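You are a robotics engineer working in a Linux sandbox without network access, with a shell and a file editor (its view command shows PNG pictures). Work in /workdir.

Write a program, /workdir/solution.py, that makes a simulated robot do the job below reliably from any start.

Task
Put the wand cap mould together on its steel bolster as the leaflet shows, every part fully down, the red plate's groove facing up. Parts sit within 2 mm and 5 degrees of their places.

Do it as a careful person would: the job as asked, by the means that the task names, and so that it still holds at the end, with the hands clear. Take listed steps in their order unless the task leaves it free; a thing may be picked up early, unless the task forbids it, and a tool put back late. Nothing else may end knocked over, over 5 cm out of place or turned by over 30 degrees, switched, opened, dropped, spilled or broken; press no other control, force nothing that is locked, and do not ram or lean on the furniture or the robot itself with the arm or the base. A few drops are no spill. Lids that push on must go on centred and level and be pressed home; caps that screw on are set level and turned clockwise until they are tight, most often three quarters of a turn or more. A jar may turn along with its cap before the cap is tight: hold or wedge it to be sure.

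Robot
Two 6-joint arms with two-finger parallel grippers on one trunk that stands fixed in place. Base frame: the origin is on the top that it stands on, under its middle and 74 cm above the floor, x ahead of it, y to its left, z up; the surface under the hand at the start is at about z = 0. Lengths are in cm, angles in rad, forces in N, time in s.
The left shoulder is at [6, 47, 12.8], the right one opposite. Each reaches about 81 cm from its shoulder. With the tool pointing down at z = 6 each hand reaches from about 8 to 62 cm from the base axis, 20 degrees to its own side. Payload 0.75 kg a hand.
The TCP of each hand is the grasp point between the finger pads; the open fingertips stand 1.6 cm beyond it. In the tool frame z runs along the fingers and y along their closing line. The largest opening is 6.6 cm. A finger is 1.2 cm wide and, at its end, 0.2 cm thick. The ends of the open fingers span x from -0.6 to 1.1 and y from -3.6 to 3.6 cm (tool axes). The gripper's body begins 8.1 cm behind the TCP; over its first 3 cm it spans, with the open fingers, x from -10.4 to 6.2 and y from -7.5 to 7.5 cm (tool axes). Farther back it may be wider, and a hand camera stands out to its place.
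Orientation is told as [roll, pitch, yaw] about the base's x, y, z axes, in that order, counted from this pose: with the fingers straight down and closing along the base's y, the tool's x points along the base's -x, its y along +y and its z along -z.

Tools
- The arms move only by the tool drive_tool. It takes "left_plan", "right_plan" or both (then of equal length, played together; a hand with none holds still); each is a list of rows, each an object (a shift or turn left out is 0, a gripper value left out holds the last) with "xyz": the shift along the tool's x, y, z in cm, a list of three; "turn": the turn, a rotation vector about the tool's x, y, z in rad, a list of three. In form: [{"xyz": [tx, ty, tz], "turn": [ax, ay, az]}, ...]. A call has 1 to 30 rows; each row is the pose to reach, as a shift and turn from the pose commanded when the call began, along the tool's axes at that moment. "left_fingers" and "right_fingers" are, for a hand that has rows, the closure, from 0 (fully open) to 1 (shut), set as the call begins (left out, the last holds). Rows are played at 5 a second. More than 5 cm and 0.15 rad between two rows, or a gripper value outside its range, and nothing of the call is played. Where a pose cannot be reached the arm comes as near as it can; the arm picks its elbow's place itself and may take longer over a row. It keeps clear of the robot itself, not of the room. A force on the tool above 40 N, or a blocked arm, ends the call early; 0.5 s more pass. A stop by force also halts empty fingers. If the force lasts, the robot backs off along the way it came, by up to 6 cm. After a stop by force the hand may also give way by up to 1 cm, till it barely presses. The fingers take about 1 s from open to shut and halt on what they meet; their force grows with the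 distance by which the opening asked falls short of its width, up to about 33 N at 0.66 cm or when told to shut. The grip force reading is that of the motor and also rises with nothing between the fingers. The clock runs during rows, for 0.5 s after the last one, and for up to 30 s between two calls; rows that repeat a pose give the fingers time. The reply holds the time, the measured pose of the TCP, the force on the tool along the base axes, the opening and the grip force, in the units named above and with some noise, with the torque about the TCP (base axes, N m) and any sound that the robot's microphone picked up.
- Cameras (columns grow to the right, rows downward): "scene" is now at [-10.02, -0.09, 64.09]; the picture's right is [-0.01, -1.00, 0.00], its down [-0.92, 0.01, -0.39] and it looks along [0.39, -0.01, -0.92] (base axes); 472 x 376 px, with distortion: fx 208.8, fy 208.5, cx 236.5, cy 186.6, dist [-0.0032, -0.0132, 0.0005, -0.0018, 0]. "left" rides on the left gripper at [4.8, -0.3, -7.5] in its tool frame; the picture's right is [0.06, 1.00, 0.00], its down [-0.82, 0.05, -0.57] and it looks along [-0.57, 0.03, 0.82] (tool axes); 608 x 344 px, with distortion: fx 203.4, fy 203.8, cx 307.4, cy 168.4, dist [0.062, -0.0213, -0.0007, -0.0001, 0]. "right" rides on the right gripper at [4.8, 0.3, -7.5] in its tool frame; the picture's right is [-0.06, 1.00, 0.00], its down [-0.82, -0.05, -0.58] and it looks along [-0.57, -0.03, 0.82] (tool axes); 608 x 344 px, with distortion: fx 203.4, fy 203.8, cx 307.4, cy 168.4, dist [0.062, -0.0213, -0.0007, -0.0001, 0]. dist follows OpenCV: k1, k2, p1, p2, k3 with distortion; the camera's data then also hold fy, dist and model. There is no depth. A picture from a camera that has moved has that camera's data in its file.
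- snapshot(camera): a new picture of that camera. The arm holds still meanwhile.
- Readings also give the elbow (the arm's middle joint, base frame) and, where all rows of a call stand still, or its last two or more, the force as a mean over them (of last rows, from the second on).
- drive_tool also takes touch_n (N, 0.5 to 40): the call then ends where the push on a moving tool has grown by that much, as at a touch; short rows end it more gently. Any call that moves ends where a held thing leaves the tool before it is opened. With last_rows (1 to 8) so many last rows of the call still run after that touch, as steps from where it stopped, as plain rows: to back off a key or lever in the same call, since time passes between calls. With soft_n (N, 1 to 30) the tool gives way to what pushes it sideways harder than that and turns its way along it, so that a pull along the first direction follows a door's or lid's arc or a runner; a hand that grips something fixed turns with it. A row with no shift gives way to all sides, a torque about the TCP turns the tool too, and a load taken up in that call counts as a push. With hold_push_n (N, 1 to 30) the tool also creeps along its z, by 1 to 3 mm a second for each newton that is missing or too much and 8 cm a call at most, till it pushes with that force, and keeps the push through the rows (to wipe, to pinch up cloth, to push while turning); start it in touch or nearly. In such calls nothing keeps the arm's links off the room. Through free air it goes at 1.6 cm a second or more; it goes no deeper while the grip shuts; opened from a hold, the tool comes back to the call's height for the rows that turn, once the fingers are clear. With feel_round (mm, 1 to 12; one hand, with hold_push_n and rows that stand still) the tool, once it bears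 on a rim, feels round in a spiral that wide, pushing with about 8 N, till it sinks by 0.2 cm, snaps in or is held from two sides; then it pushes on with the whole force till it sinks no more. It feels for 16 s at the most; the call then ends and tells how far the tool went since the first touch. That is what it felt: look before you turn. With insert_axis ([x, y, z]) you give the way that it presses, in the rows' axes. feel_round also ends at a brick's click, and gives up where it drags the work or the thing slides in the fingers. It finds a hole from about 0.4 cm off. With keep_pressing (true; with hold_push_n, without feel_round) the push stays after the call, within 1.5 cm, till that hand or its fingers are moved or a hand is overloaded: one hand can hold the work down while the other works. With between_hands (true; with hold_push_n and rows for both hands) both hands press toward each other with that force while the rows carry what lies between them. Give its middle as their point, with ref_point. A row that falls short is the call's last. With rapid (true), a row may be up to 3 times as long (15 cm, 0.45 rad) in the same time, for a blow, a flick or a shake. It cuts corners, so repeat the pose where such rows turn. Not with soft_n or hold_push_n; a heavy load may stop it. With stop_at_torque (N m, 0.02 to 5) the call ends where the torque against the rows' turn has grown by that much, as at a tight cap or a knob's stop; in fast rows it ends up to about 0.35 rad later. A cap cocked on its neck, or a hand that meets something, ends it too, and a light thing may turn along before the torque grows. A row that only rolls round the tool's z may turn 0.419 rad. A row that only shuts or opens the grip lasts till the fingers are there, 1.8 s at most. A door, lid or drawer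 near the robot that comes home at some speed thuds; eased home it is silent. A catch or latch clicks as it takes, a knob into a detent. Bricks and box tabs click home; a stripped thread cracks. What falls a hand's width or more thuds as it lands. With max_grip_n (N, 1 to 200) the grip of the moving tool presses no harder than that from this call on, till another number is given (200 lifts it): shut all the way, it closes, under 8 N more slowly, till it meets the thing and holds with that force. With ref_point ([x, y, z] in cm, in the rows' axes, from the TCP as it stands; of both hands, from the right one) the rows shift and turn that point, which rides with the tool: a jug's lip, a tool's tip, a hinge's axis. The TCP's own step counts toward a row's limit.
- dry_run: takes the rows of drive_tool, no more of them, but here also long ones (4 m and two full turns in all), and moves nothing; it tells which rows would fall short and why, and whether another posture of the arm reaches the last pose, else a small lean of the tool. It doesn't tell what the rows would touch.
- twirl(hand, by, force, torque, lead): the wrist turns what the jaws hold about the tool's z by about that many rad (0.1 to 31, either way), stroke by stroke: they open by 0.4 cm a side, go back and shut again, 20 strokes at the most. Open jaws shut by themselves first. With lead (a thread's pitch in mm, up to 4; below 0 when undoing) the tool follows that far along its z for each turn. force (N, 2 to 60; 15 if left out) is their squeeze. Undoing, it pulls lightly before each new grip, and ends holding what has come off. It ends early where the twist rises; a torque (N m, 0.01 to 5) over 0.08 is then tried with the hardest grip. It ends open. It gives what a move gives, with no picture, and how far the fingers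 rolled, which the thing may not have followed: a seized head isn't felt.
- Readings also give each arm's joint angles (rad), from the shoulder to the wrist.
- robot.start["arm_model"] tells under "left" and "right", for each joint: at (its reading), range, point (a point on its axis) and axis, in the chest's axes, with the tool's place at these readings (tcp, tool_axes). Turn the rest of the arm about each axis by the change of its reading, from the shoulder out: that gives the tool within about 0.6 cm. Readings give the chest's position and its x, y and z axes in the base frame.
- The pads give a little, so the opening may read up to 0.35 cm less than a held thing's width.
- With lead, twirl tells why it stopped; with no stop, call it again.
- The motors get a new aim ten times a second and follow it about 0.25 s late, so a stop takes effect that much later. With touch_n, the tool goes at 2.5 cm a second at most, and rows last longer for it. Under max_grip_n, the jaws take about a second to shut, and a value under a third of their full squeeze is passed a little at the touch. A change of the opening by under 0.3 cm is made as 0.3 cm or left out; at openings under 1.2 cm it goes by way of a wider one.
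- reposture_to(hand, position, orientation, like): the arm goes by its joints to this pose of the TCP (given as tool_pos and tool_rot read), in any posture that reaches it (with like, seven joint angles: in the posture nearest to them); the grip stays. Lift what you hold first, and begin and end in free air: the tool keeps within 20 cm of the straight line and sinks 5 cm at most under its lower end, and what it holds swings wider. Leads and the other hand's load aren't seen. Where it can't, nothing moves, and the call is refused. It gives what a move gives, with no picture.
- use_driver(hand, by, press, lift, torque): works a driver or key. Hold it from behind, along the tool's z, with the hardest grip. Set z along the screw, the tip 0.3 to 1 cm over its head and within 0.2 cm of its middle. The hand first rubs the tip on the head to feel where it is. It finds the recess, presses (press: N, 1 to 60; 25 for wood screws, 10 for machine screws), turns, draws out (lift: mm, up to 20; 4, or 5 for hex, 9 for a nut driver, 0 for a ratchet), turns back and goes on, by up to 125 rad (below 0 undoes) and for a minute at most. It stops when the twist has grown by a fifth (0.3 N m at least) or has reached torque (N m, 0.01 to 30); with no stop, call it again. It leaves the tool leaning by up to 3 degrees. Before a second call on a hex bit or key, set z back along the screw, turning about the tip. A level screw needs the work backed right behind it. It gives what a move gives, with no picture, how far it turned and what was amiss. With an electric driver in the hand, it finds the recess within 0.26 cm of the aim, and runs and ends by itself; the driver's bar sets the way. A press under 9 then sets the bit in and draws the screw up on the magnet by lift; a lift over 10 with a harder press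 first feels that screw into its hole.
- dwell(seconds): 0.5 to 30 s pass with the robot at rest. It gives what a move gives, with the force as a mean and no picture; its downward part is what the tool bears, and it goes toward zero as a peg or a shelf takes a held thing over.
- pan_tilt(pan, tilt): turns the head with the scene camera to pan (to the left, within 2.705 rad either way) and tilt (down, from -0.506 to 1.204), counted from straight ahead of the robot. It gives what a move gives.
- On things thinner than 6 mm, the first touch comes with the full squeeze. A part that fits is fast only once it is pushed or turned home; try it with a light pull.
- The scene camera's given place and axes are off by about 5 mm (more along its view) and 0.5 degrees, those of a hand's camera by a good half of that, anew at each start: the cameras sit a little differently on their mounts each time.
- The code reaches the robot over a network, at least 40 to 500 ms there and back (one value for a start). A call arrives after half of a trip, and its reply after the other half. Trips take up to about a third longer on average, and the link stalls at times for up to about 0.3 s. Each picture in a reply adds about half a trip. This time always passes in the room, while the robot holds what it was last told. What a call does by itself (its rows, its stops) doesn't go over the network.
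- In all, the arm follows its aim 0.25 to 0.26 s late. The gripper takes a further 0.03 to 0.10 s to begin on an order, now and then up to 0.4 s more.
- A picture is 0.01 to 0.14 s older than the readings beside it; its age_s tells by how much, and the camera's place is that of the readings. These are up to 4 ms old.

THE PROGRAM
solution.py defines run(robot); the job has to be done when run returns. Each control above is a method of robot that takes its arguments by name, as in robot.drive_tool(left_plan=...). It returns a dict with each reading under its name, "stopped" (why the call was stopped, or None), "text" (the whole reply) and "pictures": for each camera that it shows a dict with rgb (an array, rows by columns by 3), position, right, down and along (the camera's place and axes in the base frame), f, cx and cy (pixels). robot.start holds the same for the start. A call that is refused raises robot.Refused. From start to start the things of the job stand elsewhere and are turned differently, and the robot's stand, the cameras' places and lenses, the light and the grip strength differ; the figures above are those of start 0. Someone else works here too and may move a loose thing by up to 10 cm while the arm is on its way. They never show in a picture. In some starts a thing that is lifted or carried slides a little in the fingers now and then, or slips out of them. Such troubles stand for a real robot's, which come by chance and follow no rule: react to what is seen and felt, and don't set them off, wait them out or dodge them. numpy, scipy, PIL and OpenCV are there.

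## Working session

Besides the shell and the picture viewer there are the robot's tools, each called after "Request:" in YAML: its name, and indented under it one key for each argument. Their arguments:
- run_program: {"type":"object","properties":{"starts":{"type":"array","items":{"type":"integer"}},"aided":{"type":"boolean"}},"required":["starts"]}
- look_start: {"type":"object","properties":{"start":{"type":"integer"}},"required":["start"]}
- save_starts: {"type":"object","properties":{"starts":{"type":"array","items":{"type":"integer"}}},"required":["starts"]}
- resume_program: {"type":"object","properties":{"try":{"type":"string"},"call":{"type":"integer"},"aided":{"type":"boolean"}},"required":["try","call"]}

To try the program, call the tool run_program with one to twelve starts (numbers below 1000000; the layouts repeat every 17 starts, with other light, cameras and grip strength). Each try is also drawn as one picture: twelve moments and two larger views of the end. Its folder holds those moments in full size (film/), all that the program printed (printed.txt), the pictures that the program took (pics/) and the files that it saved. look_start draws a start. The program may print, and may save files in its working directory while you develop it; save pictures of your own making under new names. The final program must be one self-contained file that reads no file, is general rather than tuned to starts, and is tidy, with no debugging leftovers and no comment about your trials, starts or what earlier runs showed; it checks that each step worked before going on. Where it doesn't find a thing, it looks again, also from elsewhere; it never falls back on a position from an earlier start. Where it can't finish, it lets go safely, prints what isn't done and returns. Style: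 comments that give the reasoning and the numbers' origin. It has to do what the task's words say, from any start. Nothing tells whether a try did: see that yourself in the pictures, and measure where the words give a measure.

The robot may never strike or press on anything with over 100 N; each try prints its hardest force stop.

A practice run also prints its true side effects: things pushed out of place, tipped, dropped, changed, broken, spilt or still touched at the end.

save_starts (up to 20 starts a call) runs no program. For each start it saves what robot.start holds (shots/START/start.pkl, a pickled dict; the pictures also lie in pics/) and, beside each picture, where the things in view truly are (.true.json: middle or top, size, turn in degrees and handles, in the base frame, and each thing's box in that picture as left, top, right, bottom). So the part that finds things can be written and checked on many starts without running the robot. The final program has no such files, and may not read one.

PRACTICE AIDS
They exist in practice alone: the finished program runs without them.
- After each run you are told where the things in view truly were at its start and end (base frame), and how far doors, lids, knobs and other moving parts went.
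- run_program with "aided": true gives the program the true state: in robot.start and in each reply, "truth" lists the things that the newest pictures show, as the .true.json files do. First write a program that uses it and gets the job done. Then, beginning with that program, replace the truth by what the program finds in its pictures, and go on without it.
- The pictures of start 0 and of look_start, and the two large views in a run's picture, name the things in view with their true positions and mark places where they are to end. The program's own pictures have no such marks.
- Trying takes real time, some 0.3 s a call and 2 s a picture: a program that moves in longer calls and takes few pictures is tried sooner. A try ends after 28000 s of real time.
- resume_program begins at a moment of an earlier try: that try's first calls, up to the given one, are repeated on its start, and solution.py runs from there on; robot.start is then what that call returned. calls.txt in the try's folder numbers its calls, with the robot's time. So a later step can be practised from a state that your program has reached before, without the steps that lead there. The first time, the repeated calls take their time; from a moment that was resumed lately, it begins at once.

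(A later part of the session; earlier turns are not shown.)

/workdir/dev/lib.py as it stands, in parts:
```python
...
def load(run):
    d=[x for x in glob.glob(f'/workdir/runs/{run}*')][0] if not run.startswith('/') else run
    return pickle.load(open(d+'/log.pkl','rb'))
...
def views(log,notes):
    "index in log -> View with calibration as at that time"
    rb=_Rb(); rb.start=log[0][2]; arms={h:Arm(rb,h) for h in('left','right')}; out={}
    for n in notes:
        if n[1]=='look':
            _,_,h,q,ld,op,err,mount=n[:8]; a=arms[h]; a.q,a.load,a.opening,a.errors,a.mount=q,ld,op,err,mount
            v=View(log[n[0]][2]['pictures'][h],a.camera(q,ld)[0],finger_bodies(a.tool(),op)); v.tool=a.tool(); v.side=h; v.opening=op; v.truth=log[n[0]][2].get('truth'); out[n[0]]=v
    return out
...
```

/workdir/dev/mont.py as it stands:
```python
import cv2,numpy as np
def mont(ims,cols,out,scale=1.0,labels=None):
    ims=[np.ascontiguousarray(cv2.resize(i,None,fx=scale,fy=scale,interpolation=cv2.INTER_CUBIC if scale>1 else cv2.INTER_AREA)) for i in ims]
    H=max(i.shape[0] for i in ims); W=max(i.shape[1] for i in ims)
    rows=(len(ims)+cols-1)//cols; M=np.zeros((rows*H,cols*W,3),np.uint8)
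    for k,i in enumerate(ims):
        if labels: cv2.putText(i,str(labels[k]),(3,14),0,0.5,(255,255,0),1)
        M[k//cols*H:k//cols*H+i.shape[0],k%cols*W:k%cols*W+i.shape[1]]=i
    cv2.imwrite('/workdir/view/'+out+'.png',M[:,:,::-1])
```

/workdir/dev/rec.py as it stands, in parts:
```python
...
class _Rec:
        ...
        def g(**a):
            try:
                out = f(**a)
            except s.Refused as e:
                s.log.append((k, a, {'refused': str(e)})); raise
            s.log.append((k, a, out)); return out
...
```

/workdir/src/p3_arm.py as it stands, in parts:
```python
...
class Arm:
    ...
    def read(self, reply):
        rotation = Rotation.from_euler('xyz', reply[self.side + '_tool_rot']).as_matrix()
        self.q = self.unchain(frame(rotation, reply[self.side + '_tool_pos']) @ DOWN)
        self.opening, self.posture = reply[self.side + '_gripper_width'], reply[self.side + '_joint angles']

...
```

View /workdir/view/a.png

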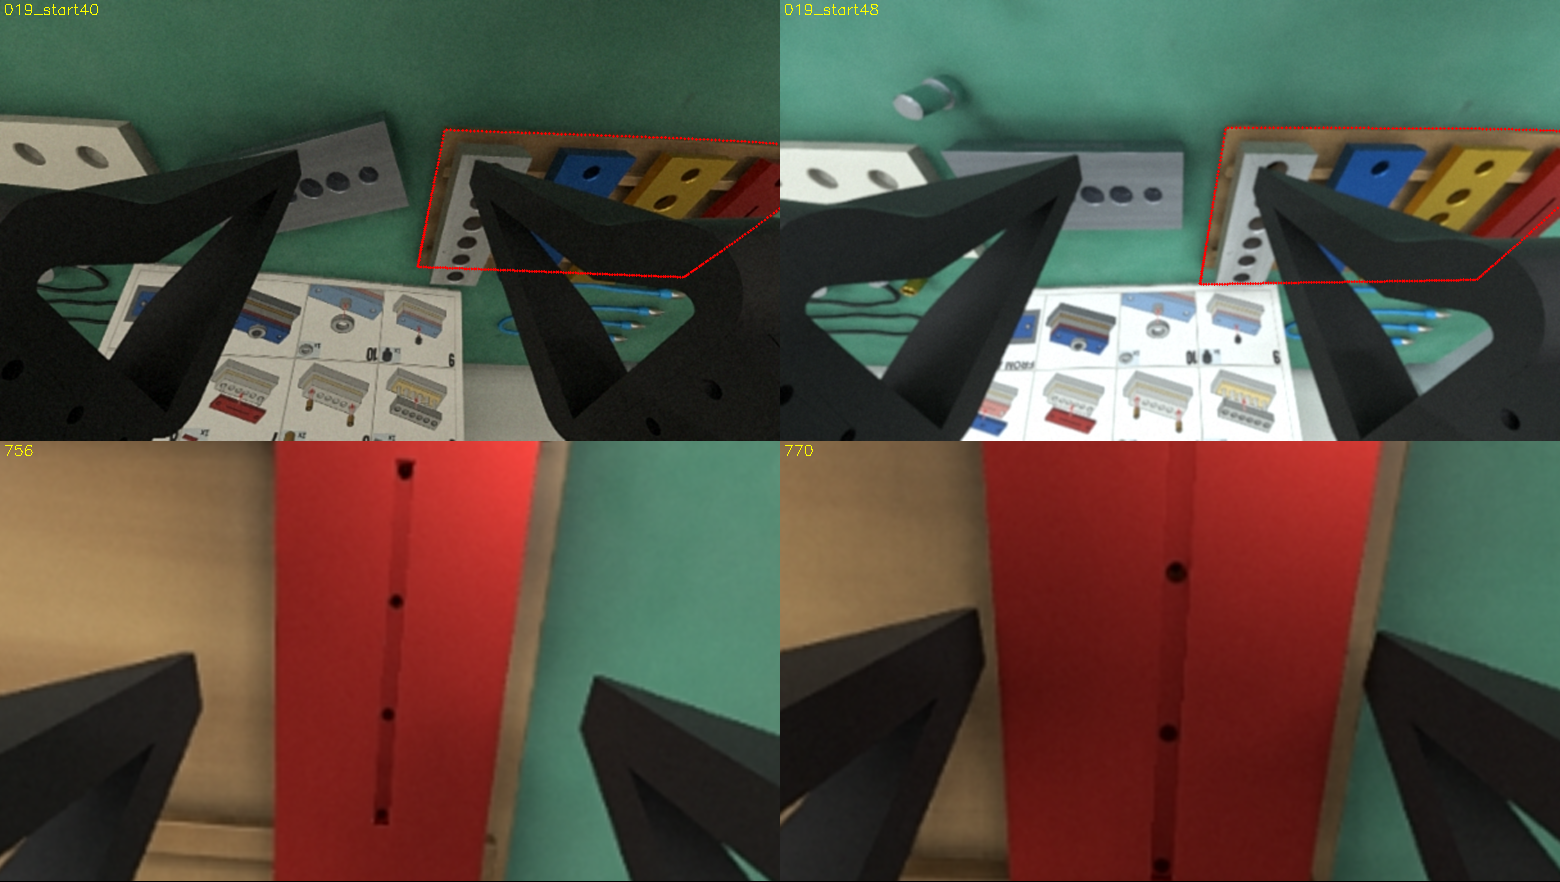

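```bash
cd /workdir && export OMP_NUM_THREADS=1; cat > dev/an40.py <<'EOF'
exec(open('/workdir/dev/lib.py').read())
cnt=0
for run in sys.argv[2:]:
    log,notes=load(run); V=views(log,notes)
    offs=[k for k,n in enumerate(notes) if n[1]=='offset']
    for a,b in zip(offs,offs[1:]):
        seg=notes[a:b]; sl=[n for n in seg if n[1]=='slide']
        if not sl: continue
        m=[n for n in notes[:a] if n[1]=='fit' and n[2]=='mould'][-1]; R=m[4][:2,:2].T
        pre=[n for n in seg if n[1]=='fit' and n[2]=='pre'][-1]; g=[n for n in seg if n[1]=='fit' and n[2]=='grip'][-1]
        c=lambda v:'%3d,%3d'%tuple(np.round(100*np.array(v)))
        moved_true=notes[b][3][:2]-notes[a][3][:2]; bel=-R@sl[-1][2]-notes[a][3][:2]
        print(run[-2:],notes[a][2][:3],V[g[0]].side[0],'off',c(notes[a][3][:2]),'gripmove',c(R@(g[4]-pre[4])[:2,3]),'endmiss',c(R@sl[-1][2]),'lead',c(R@sl[-1][3]),'dz %.2f'%sl[-1][4],'-> off',c(notes[b][3][:2]))
        if cnt<int(sys.argv[1]): cnt+=1; print('      ',' | '.join(c(R@n[2])+' z%d'%(100*n[4]) for n in sl))
EOF
python dev/an40.py 7 019_start36 019_start37 019_start43 019_start49
```

```text
36 sil l off  -8, 15 gripmove   1,  0 endmiss  -2, -1 lead   1,-19 dz -0.02 -> off  -6, 14
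         7,-14 z0 |  -1, -4 z-1 |  -1, -3 z-1 |  -1, -3 z-1 |  -2, -2 z-1 |  -2, -1 z-1
36 sil l off  -6, 14 gripmove   6,  1 endmiss  -1,  0 lead -48,-20 dz -0.06 -> off  -9, 13
         0,-15 z0 |  -8, -2 z-4 |  -8, -2 z-4 |  -8, -2 z-4 |  -9, -2 z-4 |  -8, -1 z-5 |  -8, -1 z-5 |  -8, -1 z-5 |  -7, -1 z-5 |  -3, -1 z-6 |  -1,  0 z-6
36 sil l off  -9, 13 gripmove   1,  1 endmiss   0, -2 lead   5, -9 dz -0.03 -> off  -7, 15
         8,-13 z0 |   0, -2 z-3
36 blu l off  12, 17 gripmove   3,  0 endmiss   2, -7 lead -11, -7 dz -0.05 -> off  -3, 18
       -15,-17 z0 | -24, -5 z-3 | -23, -5 z-4 | -15, -2 z-4 | -10,  0 z-5 |  -8,  1 z-7 |  19,  6 z2 |  19,  6 z2 |  17,  5 z-1 |  14,  2 z-1 |  12,  0 z-1 |   2, -7 z-4
36 blu l off  -3, 18 gripmove   2,  4 endmiss   1,  2 lead -39,-38 dz -0.06 -> off -23, 11
         1,-22 z0 |  -9,-11 z-1 |  -8, -7 z-2 |  -8, -8 z-2 |  -8, -7 z-3 |  -8, -4 z-6 |  -7, -1 z-6 |  -6, -1 z-6 |  -2,  2 z-5 |   0,  3 z-6 |   0,  3 z-6 |   1,  2 z-5
36 blu l off -23, 11 gripmove  -2,  4 endmiss   3, -1 lead  16,-16 dz 0.01 -> off   0, 10
        26,-14 z0 |  19, -5 z-1 |   6, -4 z-2 |  -6, -7 z0 | -11, -3 z-1 | -12, -3 z-1 | -12, -3 z-1 | -12, -2 z-3 | -12, -1 z-3 |  24, 12 z2 |  12,  9 z-3 |   3, -1 z1
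36 loc l off  -8,  9 gripmove  -1,  4 endmiss  -3, -4 lead  16,-45 dz -0.06 -> off  -3, -1
         9,-13 z0 | -10,-15 z4 | -15,-14 z1 |   3, -4 z-3 |   4, -4 z-4 |   5, -3 z-3 |   4, -5 z-4 |  10, -1 z-4 |   6, -2 z-4 |   6, -1 z-4 |   2, -4 z-5 |  -3, -4 z-6
37 sil l off  10,  9 gripmove   1,  3 endmiss   3, -5 lead  31,-83 dz -0.02 -> off   5,-13
37 sil l off   5,-13 gripmove   5,  0 endmiss  -2,  0 lead -15, 17 dz 0.01 -> off  11,  7
37 sil l off  11,  7 gripmove   0,  0 endmiss   2, -1 lead  17,-49 dz 0.01 -> off  14, -2
37 red l off  12,  5 gripmove  -4,  8 endmiss   2,  6 lead  36,-49 dz 0.04 -> off  13, -3
37 red l off  13, -3 gripmove   1,  1 endmiss   1,  2 lead -10,  2 dz -0.01 -> off  13, -2
37 red l off  13, -2 gripmove  -1,  6 endmiss   1,  1 lead   3,-18 dz 0.02 -> off  14,  1
37 blu l off  15,  8 gripmove  -4,  6 endmiss   4,  2 lead  22,-61 dz 0.01 -> off  11,-10
37 blu l off  11,-10 gripmove   0,  2 endmiss  -1,  0 lead  -5, 23 dz 0.03 -> off  13,  2
37 blu l off  13,  2 gripmove   0,  7 endmiss   1, -1 lead   5,-44 dz 0.00 -> off  14, -2
37 loc l off  10, 12 gripmove  -2,  2 endmiss   0,-12 lead -20,-12 dz -0.16 -> off  -6,  8
43 sil l off  -3,-11 gripmove  -1, -4 endmiss   7, -8 lead -29,-13 dz 0.11 -> off -13, -6
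43 sil l off -13, -6 gripmove  -1, -1 endmiss  -1, -5 lead   2,-40 dz -0.01 -> off -11,-10
43 sil l off -11,-10 gripmove  -6,  4 endmiss   0, -6 lead  34,-59 dz 0.04 -> off  -2,-12
43 sil l off -10, -4 gripmove  -4, -2 endmiss   0, -5 lead  14,-41 dz 0.03 -> off  -7,-11
43 sil l off  -7,-11 gripmove  -7, -3 endmiss  -1, -3 lead   9,-17 dz 0.03 -> off  -7,-11
43 sil l off  -7,-11 gripmove  -5,  0 endmiss   0, -2 lead   9,  6 dz 0.03 -> off  -4,-11
43 red l off  -3,-11 gripmove  -3, -6 endmiss  -2,  2 lead -49, 21 dz -0.00 -> off -14, -5
43 red l off -14, -5 gripmove   6, -5 endmiss  -1, -3 lead  -9,-18 dz 0.00 -> off  -8,-11
43 red l off  -8,-11 gripmove  -4,  1 endmiss   0, -2 lead -18,-20 dz -0.03 -> off -10,-11
43 blu l off -11,-14 gripmove   3, -1 endmiss  -2,  0 lead -27, 13 dz 0.01 -> off -15,-11
43 blu l off -15,-11 gripmove  -2,  1 endmiss  -8, -4 lead   3,-30 dz 0.02 -> off  -9,-13
43 blu l off  -9,-13 gripmove  -1, -4 endmiss  -1,  1 lead -43,  6 dz 0.03 -> off -13,-13
43 blu l off -11, -8 gripmove  -2, -1 endmiss  -1, -4 lead  -8,-43 dz 0.02 -> off -10,-14
43 blu l off -10,-14 gripmove   0,  4 endmiss  -1, -1 lead -20, -8 dz 0.02 -> off -12,-13
43 blu l off -12,-13 gripmove  -3,  1 endmiss   7, -1 lead   7,-14 dz 0.02 -> off -15,-10
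43 loc l off  -8,-13 gripmove  -3, -7 endmiss  -8, -2 lead  21,  4 dz -0.07 -> off  17,-10
43 loc l off  17,-10 gripmove  -4, -4 endmiss  -3,  1 lead -32, 23 dz -0.05 -> off  12,-12
43 loc l off  12,-12 gripmove  -5, -5 endmiss  -2, -1 lead -32, 21 dz -0.04 -> off  12, -8
49 loc l off  16,-16 gripmove  -1,  1 endmiss  12, -8 lead -21, 18 dz -0.01 -> off -14,  8
49 loc l off -14,  8 gripmove  -4,  0 endmiss   5,  9 lead  20, -7 dz -0.02 -> off   3, 11
49 loc l off   3, 11 gripmove  12, 16 endmiss  -3, -3 lead -11,-18 dz -0.05 -> off  12, 13
49 loc l off  12, 13 gripmove  -6,  3 endmiss   9,  8 lead -10,-65 dz -0.02 -> off  -2, -4
```

```bash
cd /workdir && wc -l src/*.py && cat src/p0_head.py src/p1_shapes.py
```

```text
    86 src/p0_head.py
   238 src/p1_shapes.py
   266 src/p2_vision.py
   273 src/p3_arm.py
    51 src/p4_world.py
   189 src/p5_plan.py
   328 src/p6_find.py
   532 src/p7_job.py
  1963 total
"""Assembles the wand cap mould on its bolster, in the order of the leaflet.

The arms' own readings are off by up to 1 cm and 6 degrees, while the parts fit within half a
millimetre.  So the program measures with the cameras: it fits the known shapes of the things to
the edges in its pictures, learns each arm's errors from these fits, and before every insertion
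finds both the held part and its seat in one picture.  Lengths are in cm, angles in rad.
"""
import itertools
import math
from functools import cached_property

import cv2
import numpy as np
from scipy.spatial import ConvexHull
from scipy.spatial.transform import Rotation

DEG = math.pi / 180


class Trouble(Exception):
    """A step did not work out; the caller looks again and decides how to go on."""


class NoWay(Trouble):
    """No clear way was found for an arm, which therefore has not moved."""


# ----------------------------------------------------------------------------------------------
# Rigid motions, as 4 x 4 matrices
# ----------------------------------------------------------------------------------------------

def frame(rotation, position=(0, 0, 0)):
    T = np.eye(4)
    T[:3, :3], T[:3, 3] = rotation, position
    return T


def shift(x=0.0, y=0.0, z=0.0):
    return frame(np.eye(3), (x, y, z))


def turn(axis, angle):
    i, j = {'x': (1, 2), 'y': (2, 0), 'z': (0, 1)}[axis]
    T = np.eye(4)
    T[i, i] = T[j, j] = math.cos(angle)
    T[j, i], T[i, j] = math.sin(angle), -math.sin(angle)
    return T


def lying_at(x, y, z, yaw):
    return shift(x, y, z) @ turn('z', yaw)


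def inverse(T):
    return frame(T[:3, :3].T, -T[:3, :3].T @ T[:3, 3])


def moved(T, points):
    return np.asarray(points) @ T[:3, :3].T + T[:3, 3]


def motion(step):
    """The motion of a 6-vector: a shift, then a rotation vector."""
    return frame(cv2.Rodrigues(np.array(step[3:], float))[0], step[:3])


def step_of(T):
    return np.r_[T[:3, 3], Rotation.from_matrix(T[:3, :3]).as_rotvec()]


def yaw_of(T):
    return math.atan2(T[1, 0], T[0, 0])


def tilt_of(T):
    return math.acos(np.clip(T[2, 2], -1, 1))


def length(v):
    return float(np.linalg.norm(v))


def unit(v):
    return v / (np.linalg.norm(v, axis=-1, keepdims=True) + 1e-12)


# ----------------------------------------------------------------------------------------------
# Shapes.  Each has its origin in the middle of its underside and z up, as it sits in the mould.
# The sizes were measured in close-up pictures of the hand cameras.
# ----------------------------------------------------------------------------------------------

class Solid:
    """A convex body, for telling what hides an edge and how near the hand comes to a thing."""

    def __init__(self, corners):
        self.corners = np.array(corners, float)
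        self.hull = ConvexHull(self.corners)
        self.planes = np.unique(self.hull.equations.round(5), axis=0)
        self.middle = self.corners.mean(0)
        self.radius = np.linalg.norm(self.corners - self.middle, axis=1).max()

    def heights(self, points):
        return points @ self.planes[:, :3].T + self.planes[:, 3]

    def distance(self, points):
        return self.heights(points).max(-1)

    def hides(self, eye, points, margin):
        """Which of the rays from the eye to the points pass through the body, grown by margin."""
        a, b = self.heights(eye) - margin, self.heights(points) - margin
        t = a / (a - b + 1e-12)
        enter = np.where(a > 0, np.where(b > 0, 2, t), 0).max(1)
        leave = np.where((a <= 0) & (b > 0), t, 1).min(1)
        return enter < leave

    def skin(self, pitch):
        """Points on the surface, about pitch apart."""
        points = [self.corners]
        for a, b, c in self.corners[self.hull.simplices]:
            n = int(max(length(a - b), length(b - c), length(c - a)) / pitch * 1.5) + 1
            points.append([(a * i + b * j + c * (n - i - j)) / n
                           for i in range(n + 1) for j in range(n + 1 - i)])
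        points = np.vstack(points)
        cells = np.unique(np.round(points / pitch), axis=0, return_index=True)[1]
        return np.vstack([self.corners, points[cells]])


def block(xs, ys, zs):
    return Solid(list(itertools.product(xs, ys, zs)))


def drum(profile):
    angles = np.arange(16) * math.pi / 8
    return Solid([(r * math.cos(a), r * math.sin(a), z) for r, z in profile for a in angles])


def line(a, b, pitch=0.3):
    """Edge points as rows of position and direction."""
    a, b = np.array(a, float), np.array(b, float)
    n = max(2, round(length(b - a) / pitch))
    return np.c_[a + np.outer((np.arange(n) + 0.5) / n, b - a), np.tile(unit(b - a), (n, 1))]


def circle(x, y, z, r, n=24):
    c, s = np.cos(np.arange(n) * 2 * math.pi / n), np.sin(np.arange(n) * 2 * math.pi / n)
    return np.c_[x + r * c, y + r * s, np.full(n, z), -s, c, np.zeros(n)]


class Slab:
    """A plate or block with holes (x, y, radius of the visible rim, its depth under the top)."""
    round, sunk = False, 0.0

    def __init__(self, name, tone, size, holes=(), mass=0.0, hold=0.0, rails=()):
        self.name, self.tone, self.mass, self.hold = name, tone, mass, hold
        x, y, self.height = size[0] / 2, size[1] / 2, size[2]
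        self.width = size[1]
        self.solids = [block((-x, x), (-y, y), (0, self.height))] + [block((-x, x), ys, (0, RAIL_TOP)) for ys in rails]
        self.skin = self.solids[0].skin(0.9)
        self.parts = [(self, np.eye(4), [])]        # all edges lie in the top, so it hides none of them
        corners = [(-x, -y, self.height), (x, -y, self.height), (x, y, self.height), (-x, y, self.height)]
        self.outline = np.vstack([line(corners[i - 1], corners[i]) for i in range(4)]
                                 + [circle(u, v, self.height - d, r, 16) for u, v, r, d in holes])
        round_about = np.array([(u, v) for u in (-1, -0.6, -0.2, 0.2, 0.6, 1) for v in (-1, -0.5, 0, 0.5, 1)
                                if max(abs(u), abs(v)) == 1])
        self.face, self.outer = (np.c_[round_about * (x + d, y + d), np.full(len(round_about), self.height)] for d in (-0.8, 0.9))

    def edges(self, eye):
        return self.outline


class Turned:
    """A turned part: its outer profile as convex pieces of (radius, height), and its sharp rims.
    A rounded shoulder shows only where it forms the outline.  face is a radius at which its top
    shows its tone; tilts are the ways in which it can rest, in degrees; plain is how well the
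    edges of a picture usually agree with its own."""
    round = True

    def __init__(self, name, tone, pieces, rims, face, tilts, plain, mass, hold, shoulder=None, sunk=0.0):
        self.name, self.tone, self.plain, self.mass, self.hold, self.sunk = name, tone, plain, mass, hold, sunk
        self.width = 2 * max(r for r, z in pieces[-1])
        self.height = pieces[-1][-1][1]
        self.radius = max(r for piece in pieces for r, z in piece)
        self.solids = [drum(piece) for piece in pieces]
        self.skin = np.vstack([solid.skin(0.6) for solid in self.solids])
        self.parts = [(self, np.eye(4), [(solid, np.eye(4)) for solid in self.solids])]
        self.rims = np.vstack([circle(0, 0, z, r, 20 + 4 * round(3 * r)) for r, z in rims])
        self.shoulder = circle(0, 0, shoulder[1], shoulder[0], 32) if shoulder else np.zeros((0, 6))
        self.walls = [(r0, z0, z1) for piece in pieces for (r0, z0), (r1, z1) in zip(piece, piece[1:]) if r0 == r1]
        self.face = circle(0, 0, self.height, face, 12)[:, :3]
        self.rests = [list(self.attitudes(tilt * DEG)) for tilt in tilts]

    def attitudes(self, tilt):
        """Poses at this tilt, in all directions, with the middle over the origin and the lowest
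        point at z = 0; each with that lowest point."""
        pose = turn('y', tilt) @ shift(z=-self.height / 2)
        corners = moved(pose, np.vstack([solid.corners for solid in self.solids]))
        foot = corners[corners[:, 2] < corners[:, 2].min() + 0.1].mean(0)
        count = 1 + int(math.sin(tilt) * max(16, 4.5 * self.height))
        for yaw in np.arange(count) * 2 * math.pi / count:
            lift = lying_at(0, 0, -corners[:, 2].min(), yaw)
            yield lift @ pose, moved(lift, foot)

    def edges(self, eye):
        """The rims, and the lines along which the walls turn away from the eye."""
        rim = self.shoulder[:, :2]
        found, away = [self.rims, self.shoulder[((eye[:2] - rim) * rim).sum(1) < 0]], math.hypot(eye[0], eye[1])
        for r, z0, z1 in self.walls:
            if away > 1.3 * r:
                pitch = 0.15 * length(eye) / away       # foreshortened walls get fewer points
                for side in (-1, 1):
                    a = math.atan2(eye[1], eye[0]) + side * math.acos(r / away)
                    x, y = r * math.cos(a), r * math.sin(a)
                    found.append(line((x, y, z0), (x, y, z1), pitch))
        return np.vstack(found)


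class Stack:
    """Shapes that are fitted as one: parts lists each with its place and with what may hide it."""

    def __init__(self, placed):
        self.parts = [(shape, place, [(solid, where) for other, where in placed for solid in other.solids
                                      if where is not place or shape.round]) for shape, place in placed]


POSTS, CORES = (-6.8, 6.8), (-3.9, -1.3, 1.3, 3.9)      # the holes along the mould's middle line
POCKETS = [(x, y) for y in (3.0, -3.6) for x in (-10.8, -5.6, -0.4, 4.8)]
POCKET_FLOOR, RAIL_TOP = 0.6, 1.6                       # in the rack, and on the plates' board


def row(xs, radius, depth=0.1):
    return [(x, 0, radius, depth) for x in xs]


# A tone is a surface's brightness, red against green and blue against green, as logarithms and
# less those of the mat; so taken, they hardly change with the light or the camera.
STEEL, BRASS, BLACK = (0.35, 0.42, 0.14), (-0.1, 0.6, -0.5), (-0.55, 0.36, 0.2)
BOLSTER = Slab('bolster', (0.1, 0.43, 0.18), (19, 8.4, 2.4), row(POSTS, 0.85) + row(CORES, 1.05))
GOLD = Slab('gold plate', (-0.1, 0.68, -0.83), (16.6, 5.4, 1.0), row(POSTS, 0.66) + row(CORES, 0.84), 0.2, 0.95)
SILVER = Slab('silver plate', STEEL, (16.6, 5.4, 2.2), row(POSTS, 0.98, 0) + row(CORES, 0.87), 0.4, 1.4)
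RED = Slab('red plate', (-0.7, 1.62, 0.03), (16.6, 5.4, 1.0), row(POSTS, 0.66), 0.2, 0.95)
BLUE = Slab('blue plate', (-0.42, -0.26, 0.69), (16.6, 5.4, 1.4), row(POSTS, 0.66) + row([0], 0.57), 0.3, 1.05)
RACK = Slab('rack', (0.68, 0.48, 0.09), (29, 13, 1.4),
            [(x, y, 1.06 if y < 0 else 0.95, 0) for x, y in POCKETS] + [(10.1, -3.6, 0.62, 0)])
BOARD = Slab('board', (0.0, 0.8, -0.25), (33, 18, 0.8), rails=[(-5.9, -4.9), (4.9, 5.9)])
LEAFLET = Slab('leaflet', (0.6, 0.47, 0.12), (42, 29.7, 0.3))
PIN = Turned('core pin', STEEL, [[(1, 0), (1, 1.55)], [(0.8, 1.55), (0.8, 4.3), (0.62, 4.5)]],
             [(1, 0.05), (1, 1.55), (0.8, 1.56), (0.8, 4.3), (0.62, 4.5)], 0.35, (0, 94.5), 0.6, 0.08, 3.3)
PILLAR = Turned('guide pillar', STEEL, [[(0.8, 0), (0.8, 1.45)], [(0.6, 1.45), (0.6, 6.5), (0.39, 7)]],
                [(0.8, 0.05), (0.8, 1.45), (0.6, 1.46), (0.39, 7)], 0.2, (0, 92.3), 0.56, 0.07, 5.3, shoulder=(0.6, 6.5))
BUSH = Turned('guide bush', BRASS, [[(0.85, 0), (0.85, 2.14)]],
              [(0.63, 0.01), (0.85, 0.05), (0.85, 2.13), (0.63, 2.13)], 0.74, (0, 90), 0.76, 0.02, 1.8, sunk=2.2)
SPRUE = Turned('sprue bush', BLACK, [[(0.5, 0), (0.5, 1.3)], [(1.18, 1.3), (1.18, 2.75)]],
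               [(0.5, 0.01), (1.18, 1.3), (1.18, 2.73)], 0.85, (0, 90, 180), 0.8, 0.06, 2.25, sunk=1.3)
RING = Turned('locating ring', STEEL, [[(2.36, 0), (2.36, 1.17)]],
              [(2.36, 0.05), (2.35, 1.15), (1.24, 1.15)], 1.8, (0, 16, 32), 0.76, 0.1, 1.0)
KIT = {PILLAR: 2, PIN: 4, GOLD: 1, SILVER: 1, BUSH: 2, RED: 1, BLUE: 1, SPRUE: 1, RING: 1}


class Thing:
    """One thing in the room, with its pose in the base frame; sure once a hand camera has seen it."""

    def __init__(self, shape, pose, sure=True):
        self.shape, self.pose, self.sure = shape, pose, sure

    def middle(self):
        return moved(self.pose, (0, 0, self.shape.height / 2))

    def bodies(self):
        return [(solid, self.pose) for solid in self.shape.solids]


# The gripper in the tool frame, from the robot's description and from pictures of the fingers.
# A finger's y counts outward from its pad.
OPEN = 6.6
TIP = 1.6
PINCH = np.array([0.42, 0, 0.9])        # the middle of the pads' last 1.5 cm, where things are held
FINGER_TIP = [(0.98, 0.02, 1.6), (-0.11, 0.02, 1.68), (0.96, 0.23, 1.44), (-0.11, 0.23, 1.68),
              (1.95, 0.55, -3.6), (1.95, 2.39, -3.53), (-1.84, 0.5, -3.17), (-1.84, 2.39, -3.2)]
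FINGER_ROOT = [(x, y, z) for y in (0.65, 2.8) for x, z in
               ((1.95, -3.6), (2.6, -4.3), (2.9, -5.2), (2.2, -8.1), (-2.7, -8.1), (-2.6, -5.33), (-1.84, -3.2))]
FINGERS = {side: [Solid(np.array(piece) * (1, side, 1)) for piece in (FINGER_TIP, FINGER_ROOT)] for side in (-1, 1)}
PALM = [block((-2.9, 2.4), (-7.5, 7.5), (-11, -8.1)),           # the fingers' rail
        block((2.4, 6.3), (-2.3, 2.3), (-11, -7.2)),            # the hand camera
        block((-10.4, -2.9), (-2.4, 2.4), (-14, -8.3)),         # the housing opposite to it
        block((-3.5, 3.5), (-3.5, 3.5), (-24, -11))]            # the hand, up to the wrist
FINGER_SKIN = np.vstack([FINGERS[1][0].skin(0.35), FINGERS[1][1].skin(0.8)])
PALM_SKIN = np.vstack([solid.skin(1.1) for solid in PALM])


class FingerEdges:
    """The edges of the open fingers that stand out against the table in the hand's own camera."""
    LINES = [((0.99, 0.29, 1.29), (1.75, 1.96, -2.54)), ((0.43, 0.02, 1.68), (-0.01, 0.02, 1.68)),
             ((-0.2, 0.04, 1.44), (-1.84, 0.5, -3.17)), ((-1.84, 0.5, -3.17), (-2.51, 0.68, -5.11))]

    def __init__(self):
        self.parts = [(self, np.eye(4), [])]

    def edges(self, eye):
        ends = np.array(self.LINES) + (0, OPEN / 2, 0)
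        return np.vstack([line(*(pair * (1, side, 1)), 0.15) for pair in ends for side in (-1, 1)])


def finger_bodies(tool, opening):
    return [(solid, tool @ shift(y=side * opening / 2)) for side in FINGERS for solid in FINGERS[side]]


def finger_skin(opening):
    one = FINGER_SKIN + (0, opening / 2, 0)
    return np.vstack([one, one * (1, -1, 1)])


def clearance(points, bodies):
    """The least distance from the points to the bodies, counted up to 5 cm."""
    least = 5.0
    low, high = points.min(0), points.max(0)
    for solid, pose in bodies:
        middle = moved(pose, solid.middle)
        if length(middle - np.clip(middle, low, high)) - solid.radius < least:
            near = points[((points - middle) ** 2).sum(1) < (solid.radius + max(least, 0)) ** 2]
            if len(near):
                least = min(least, solid.distance(moved(inverse(pose), near)).min())
    return least
```

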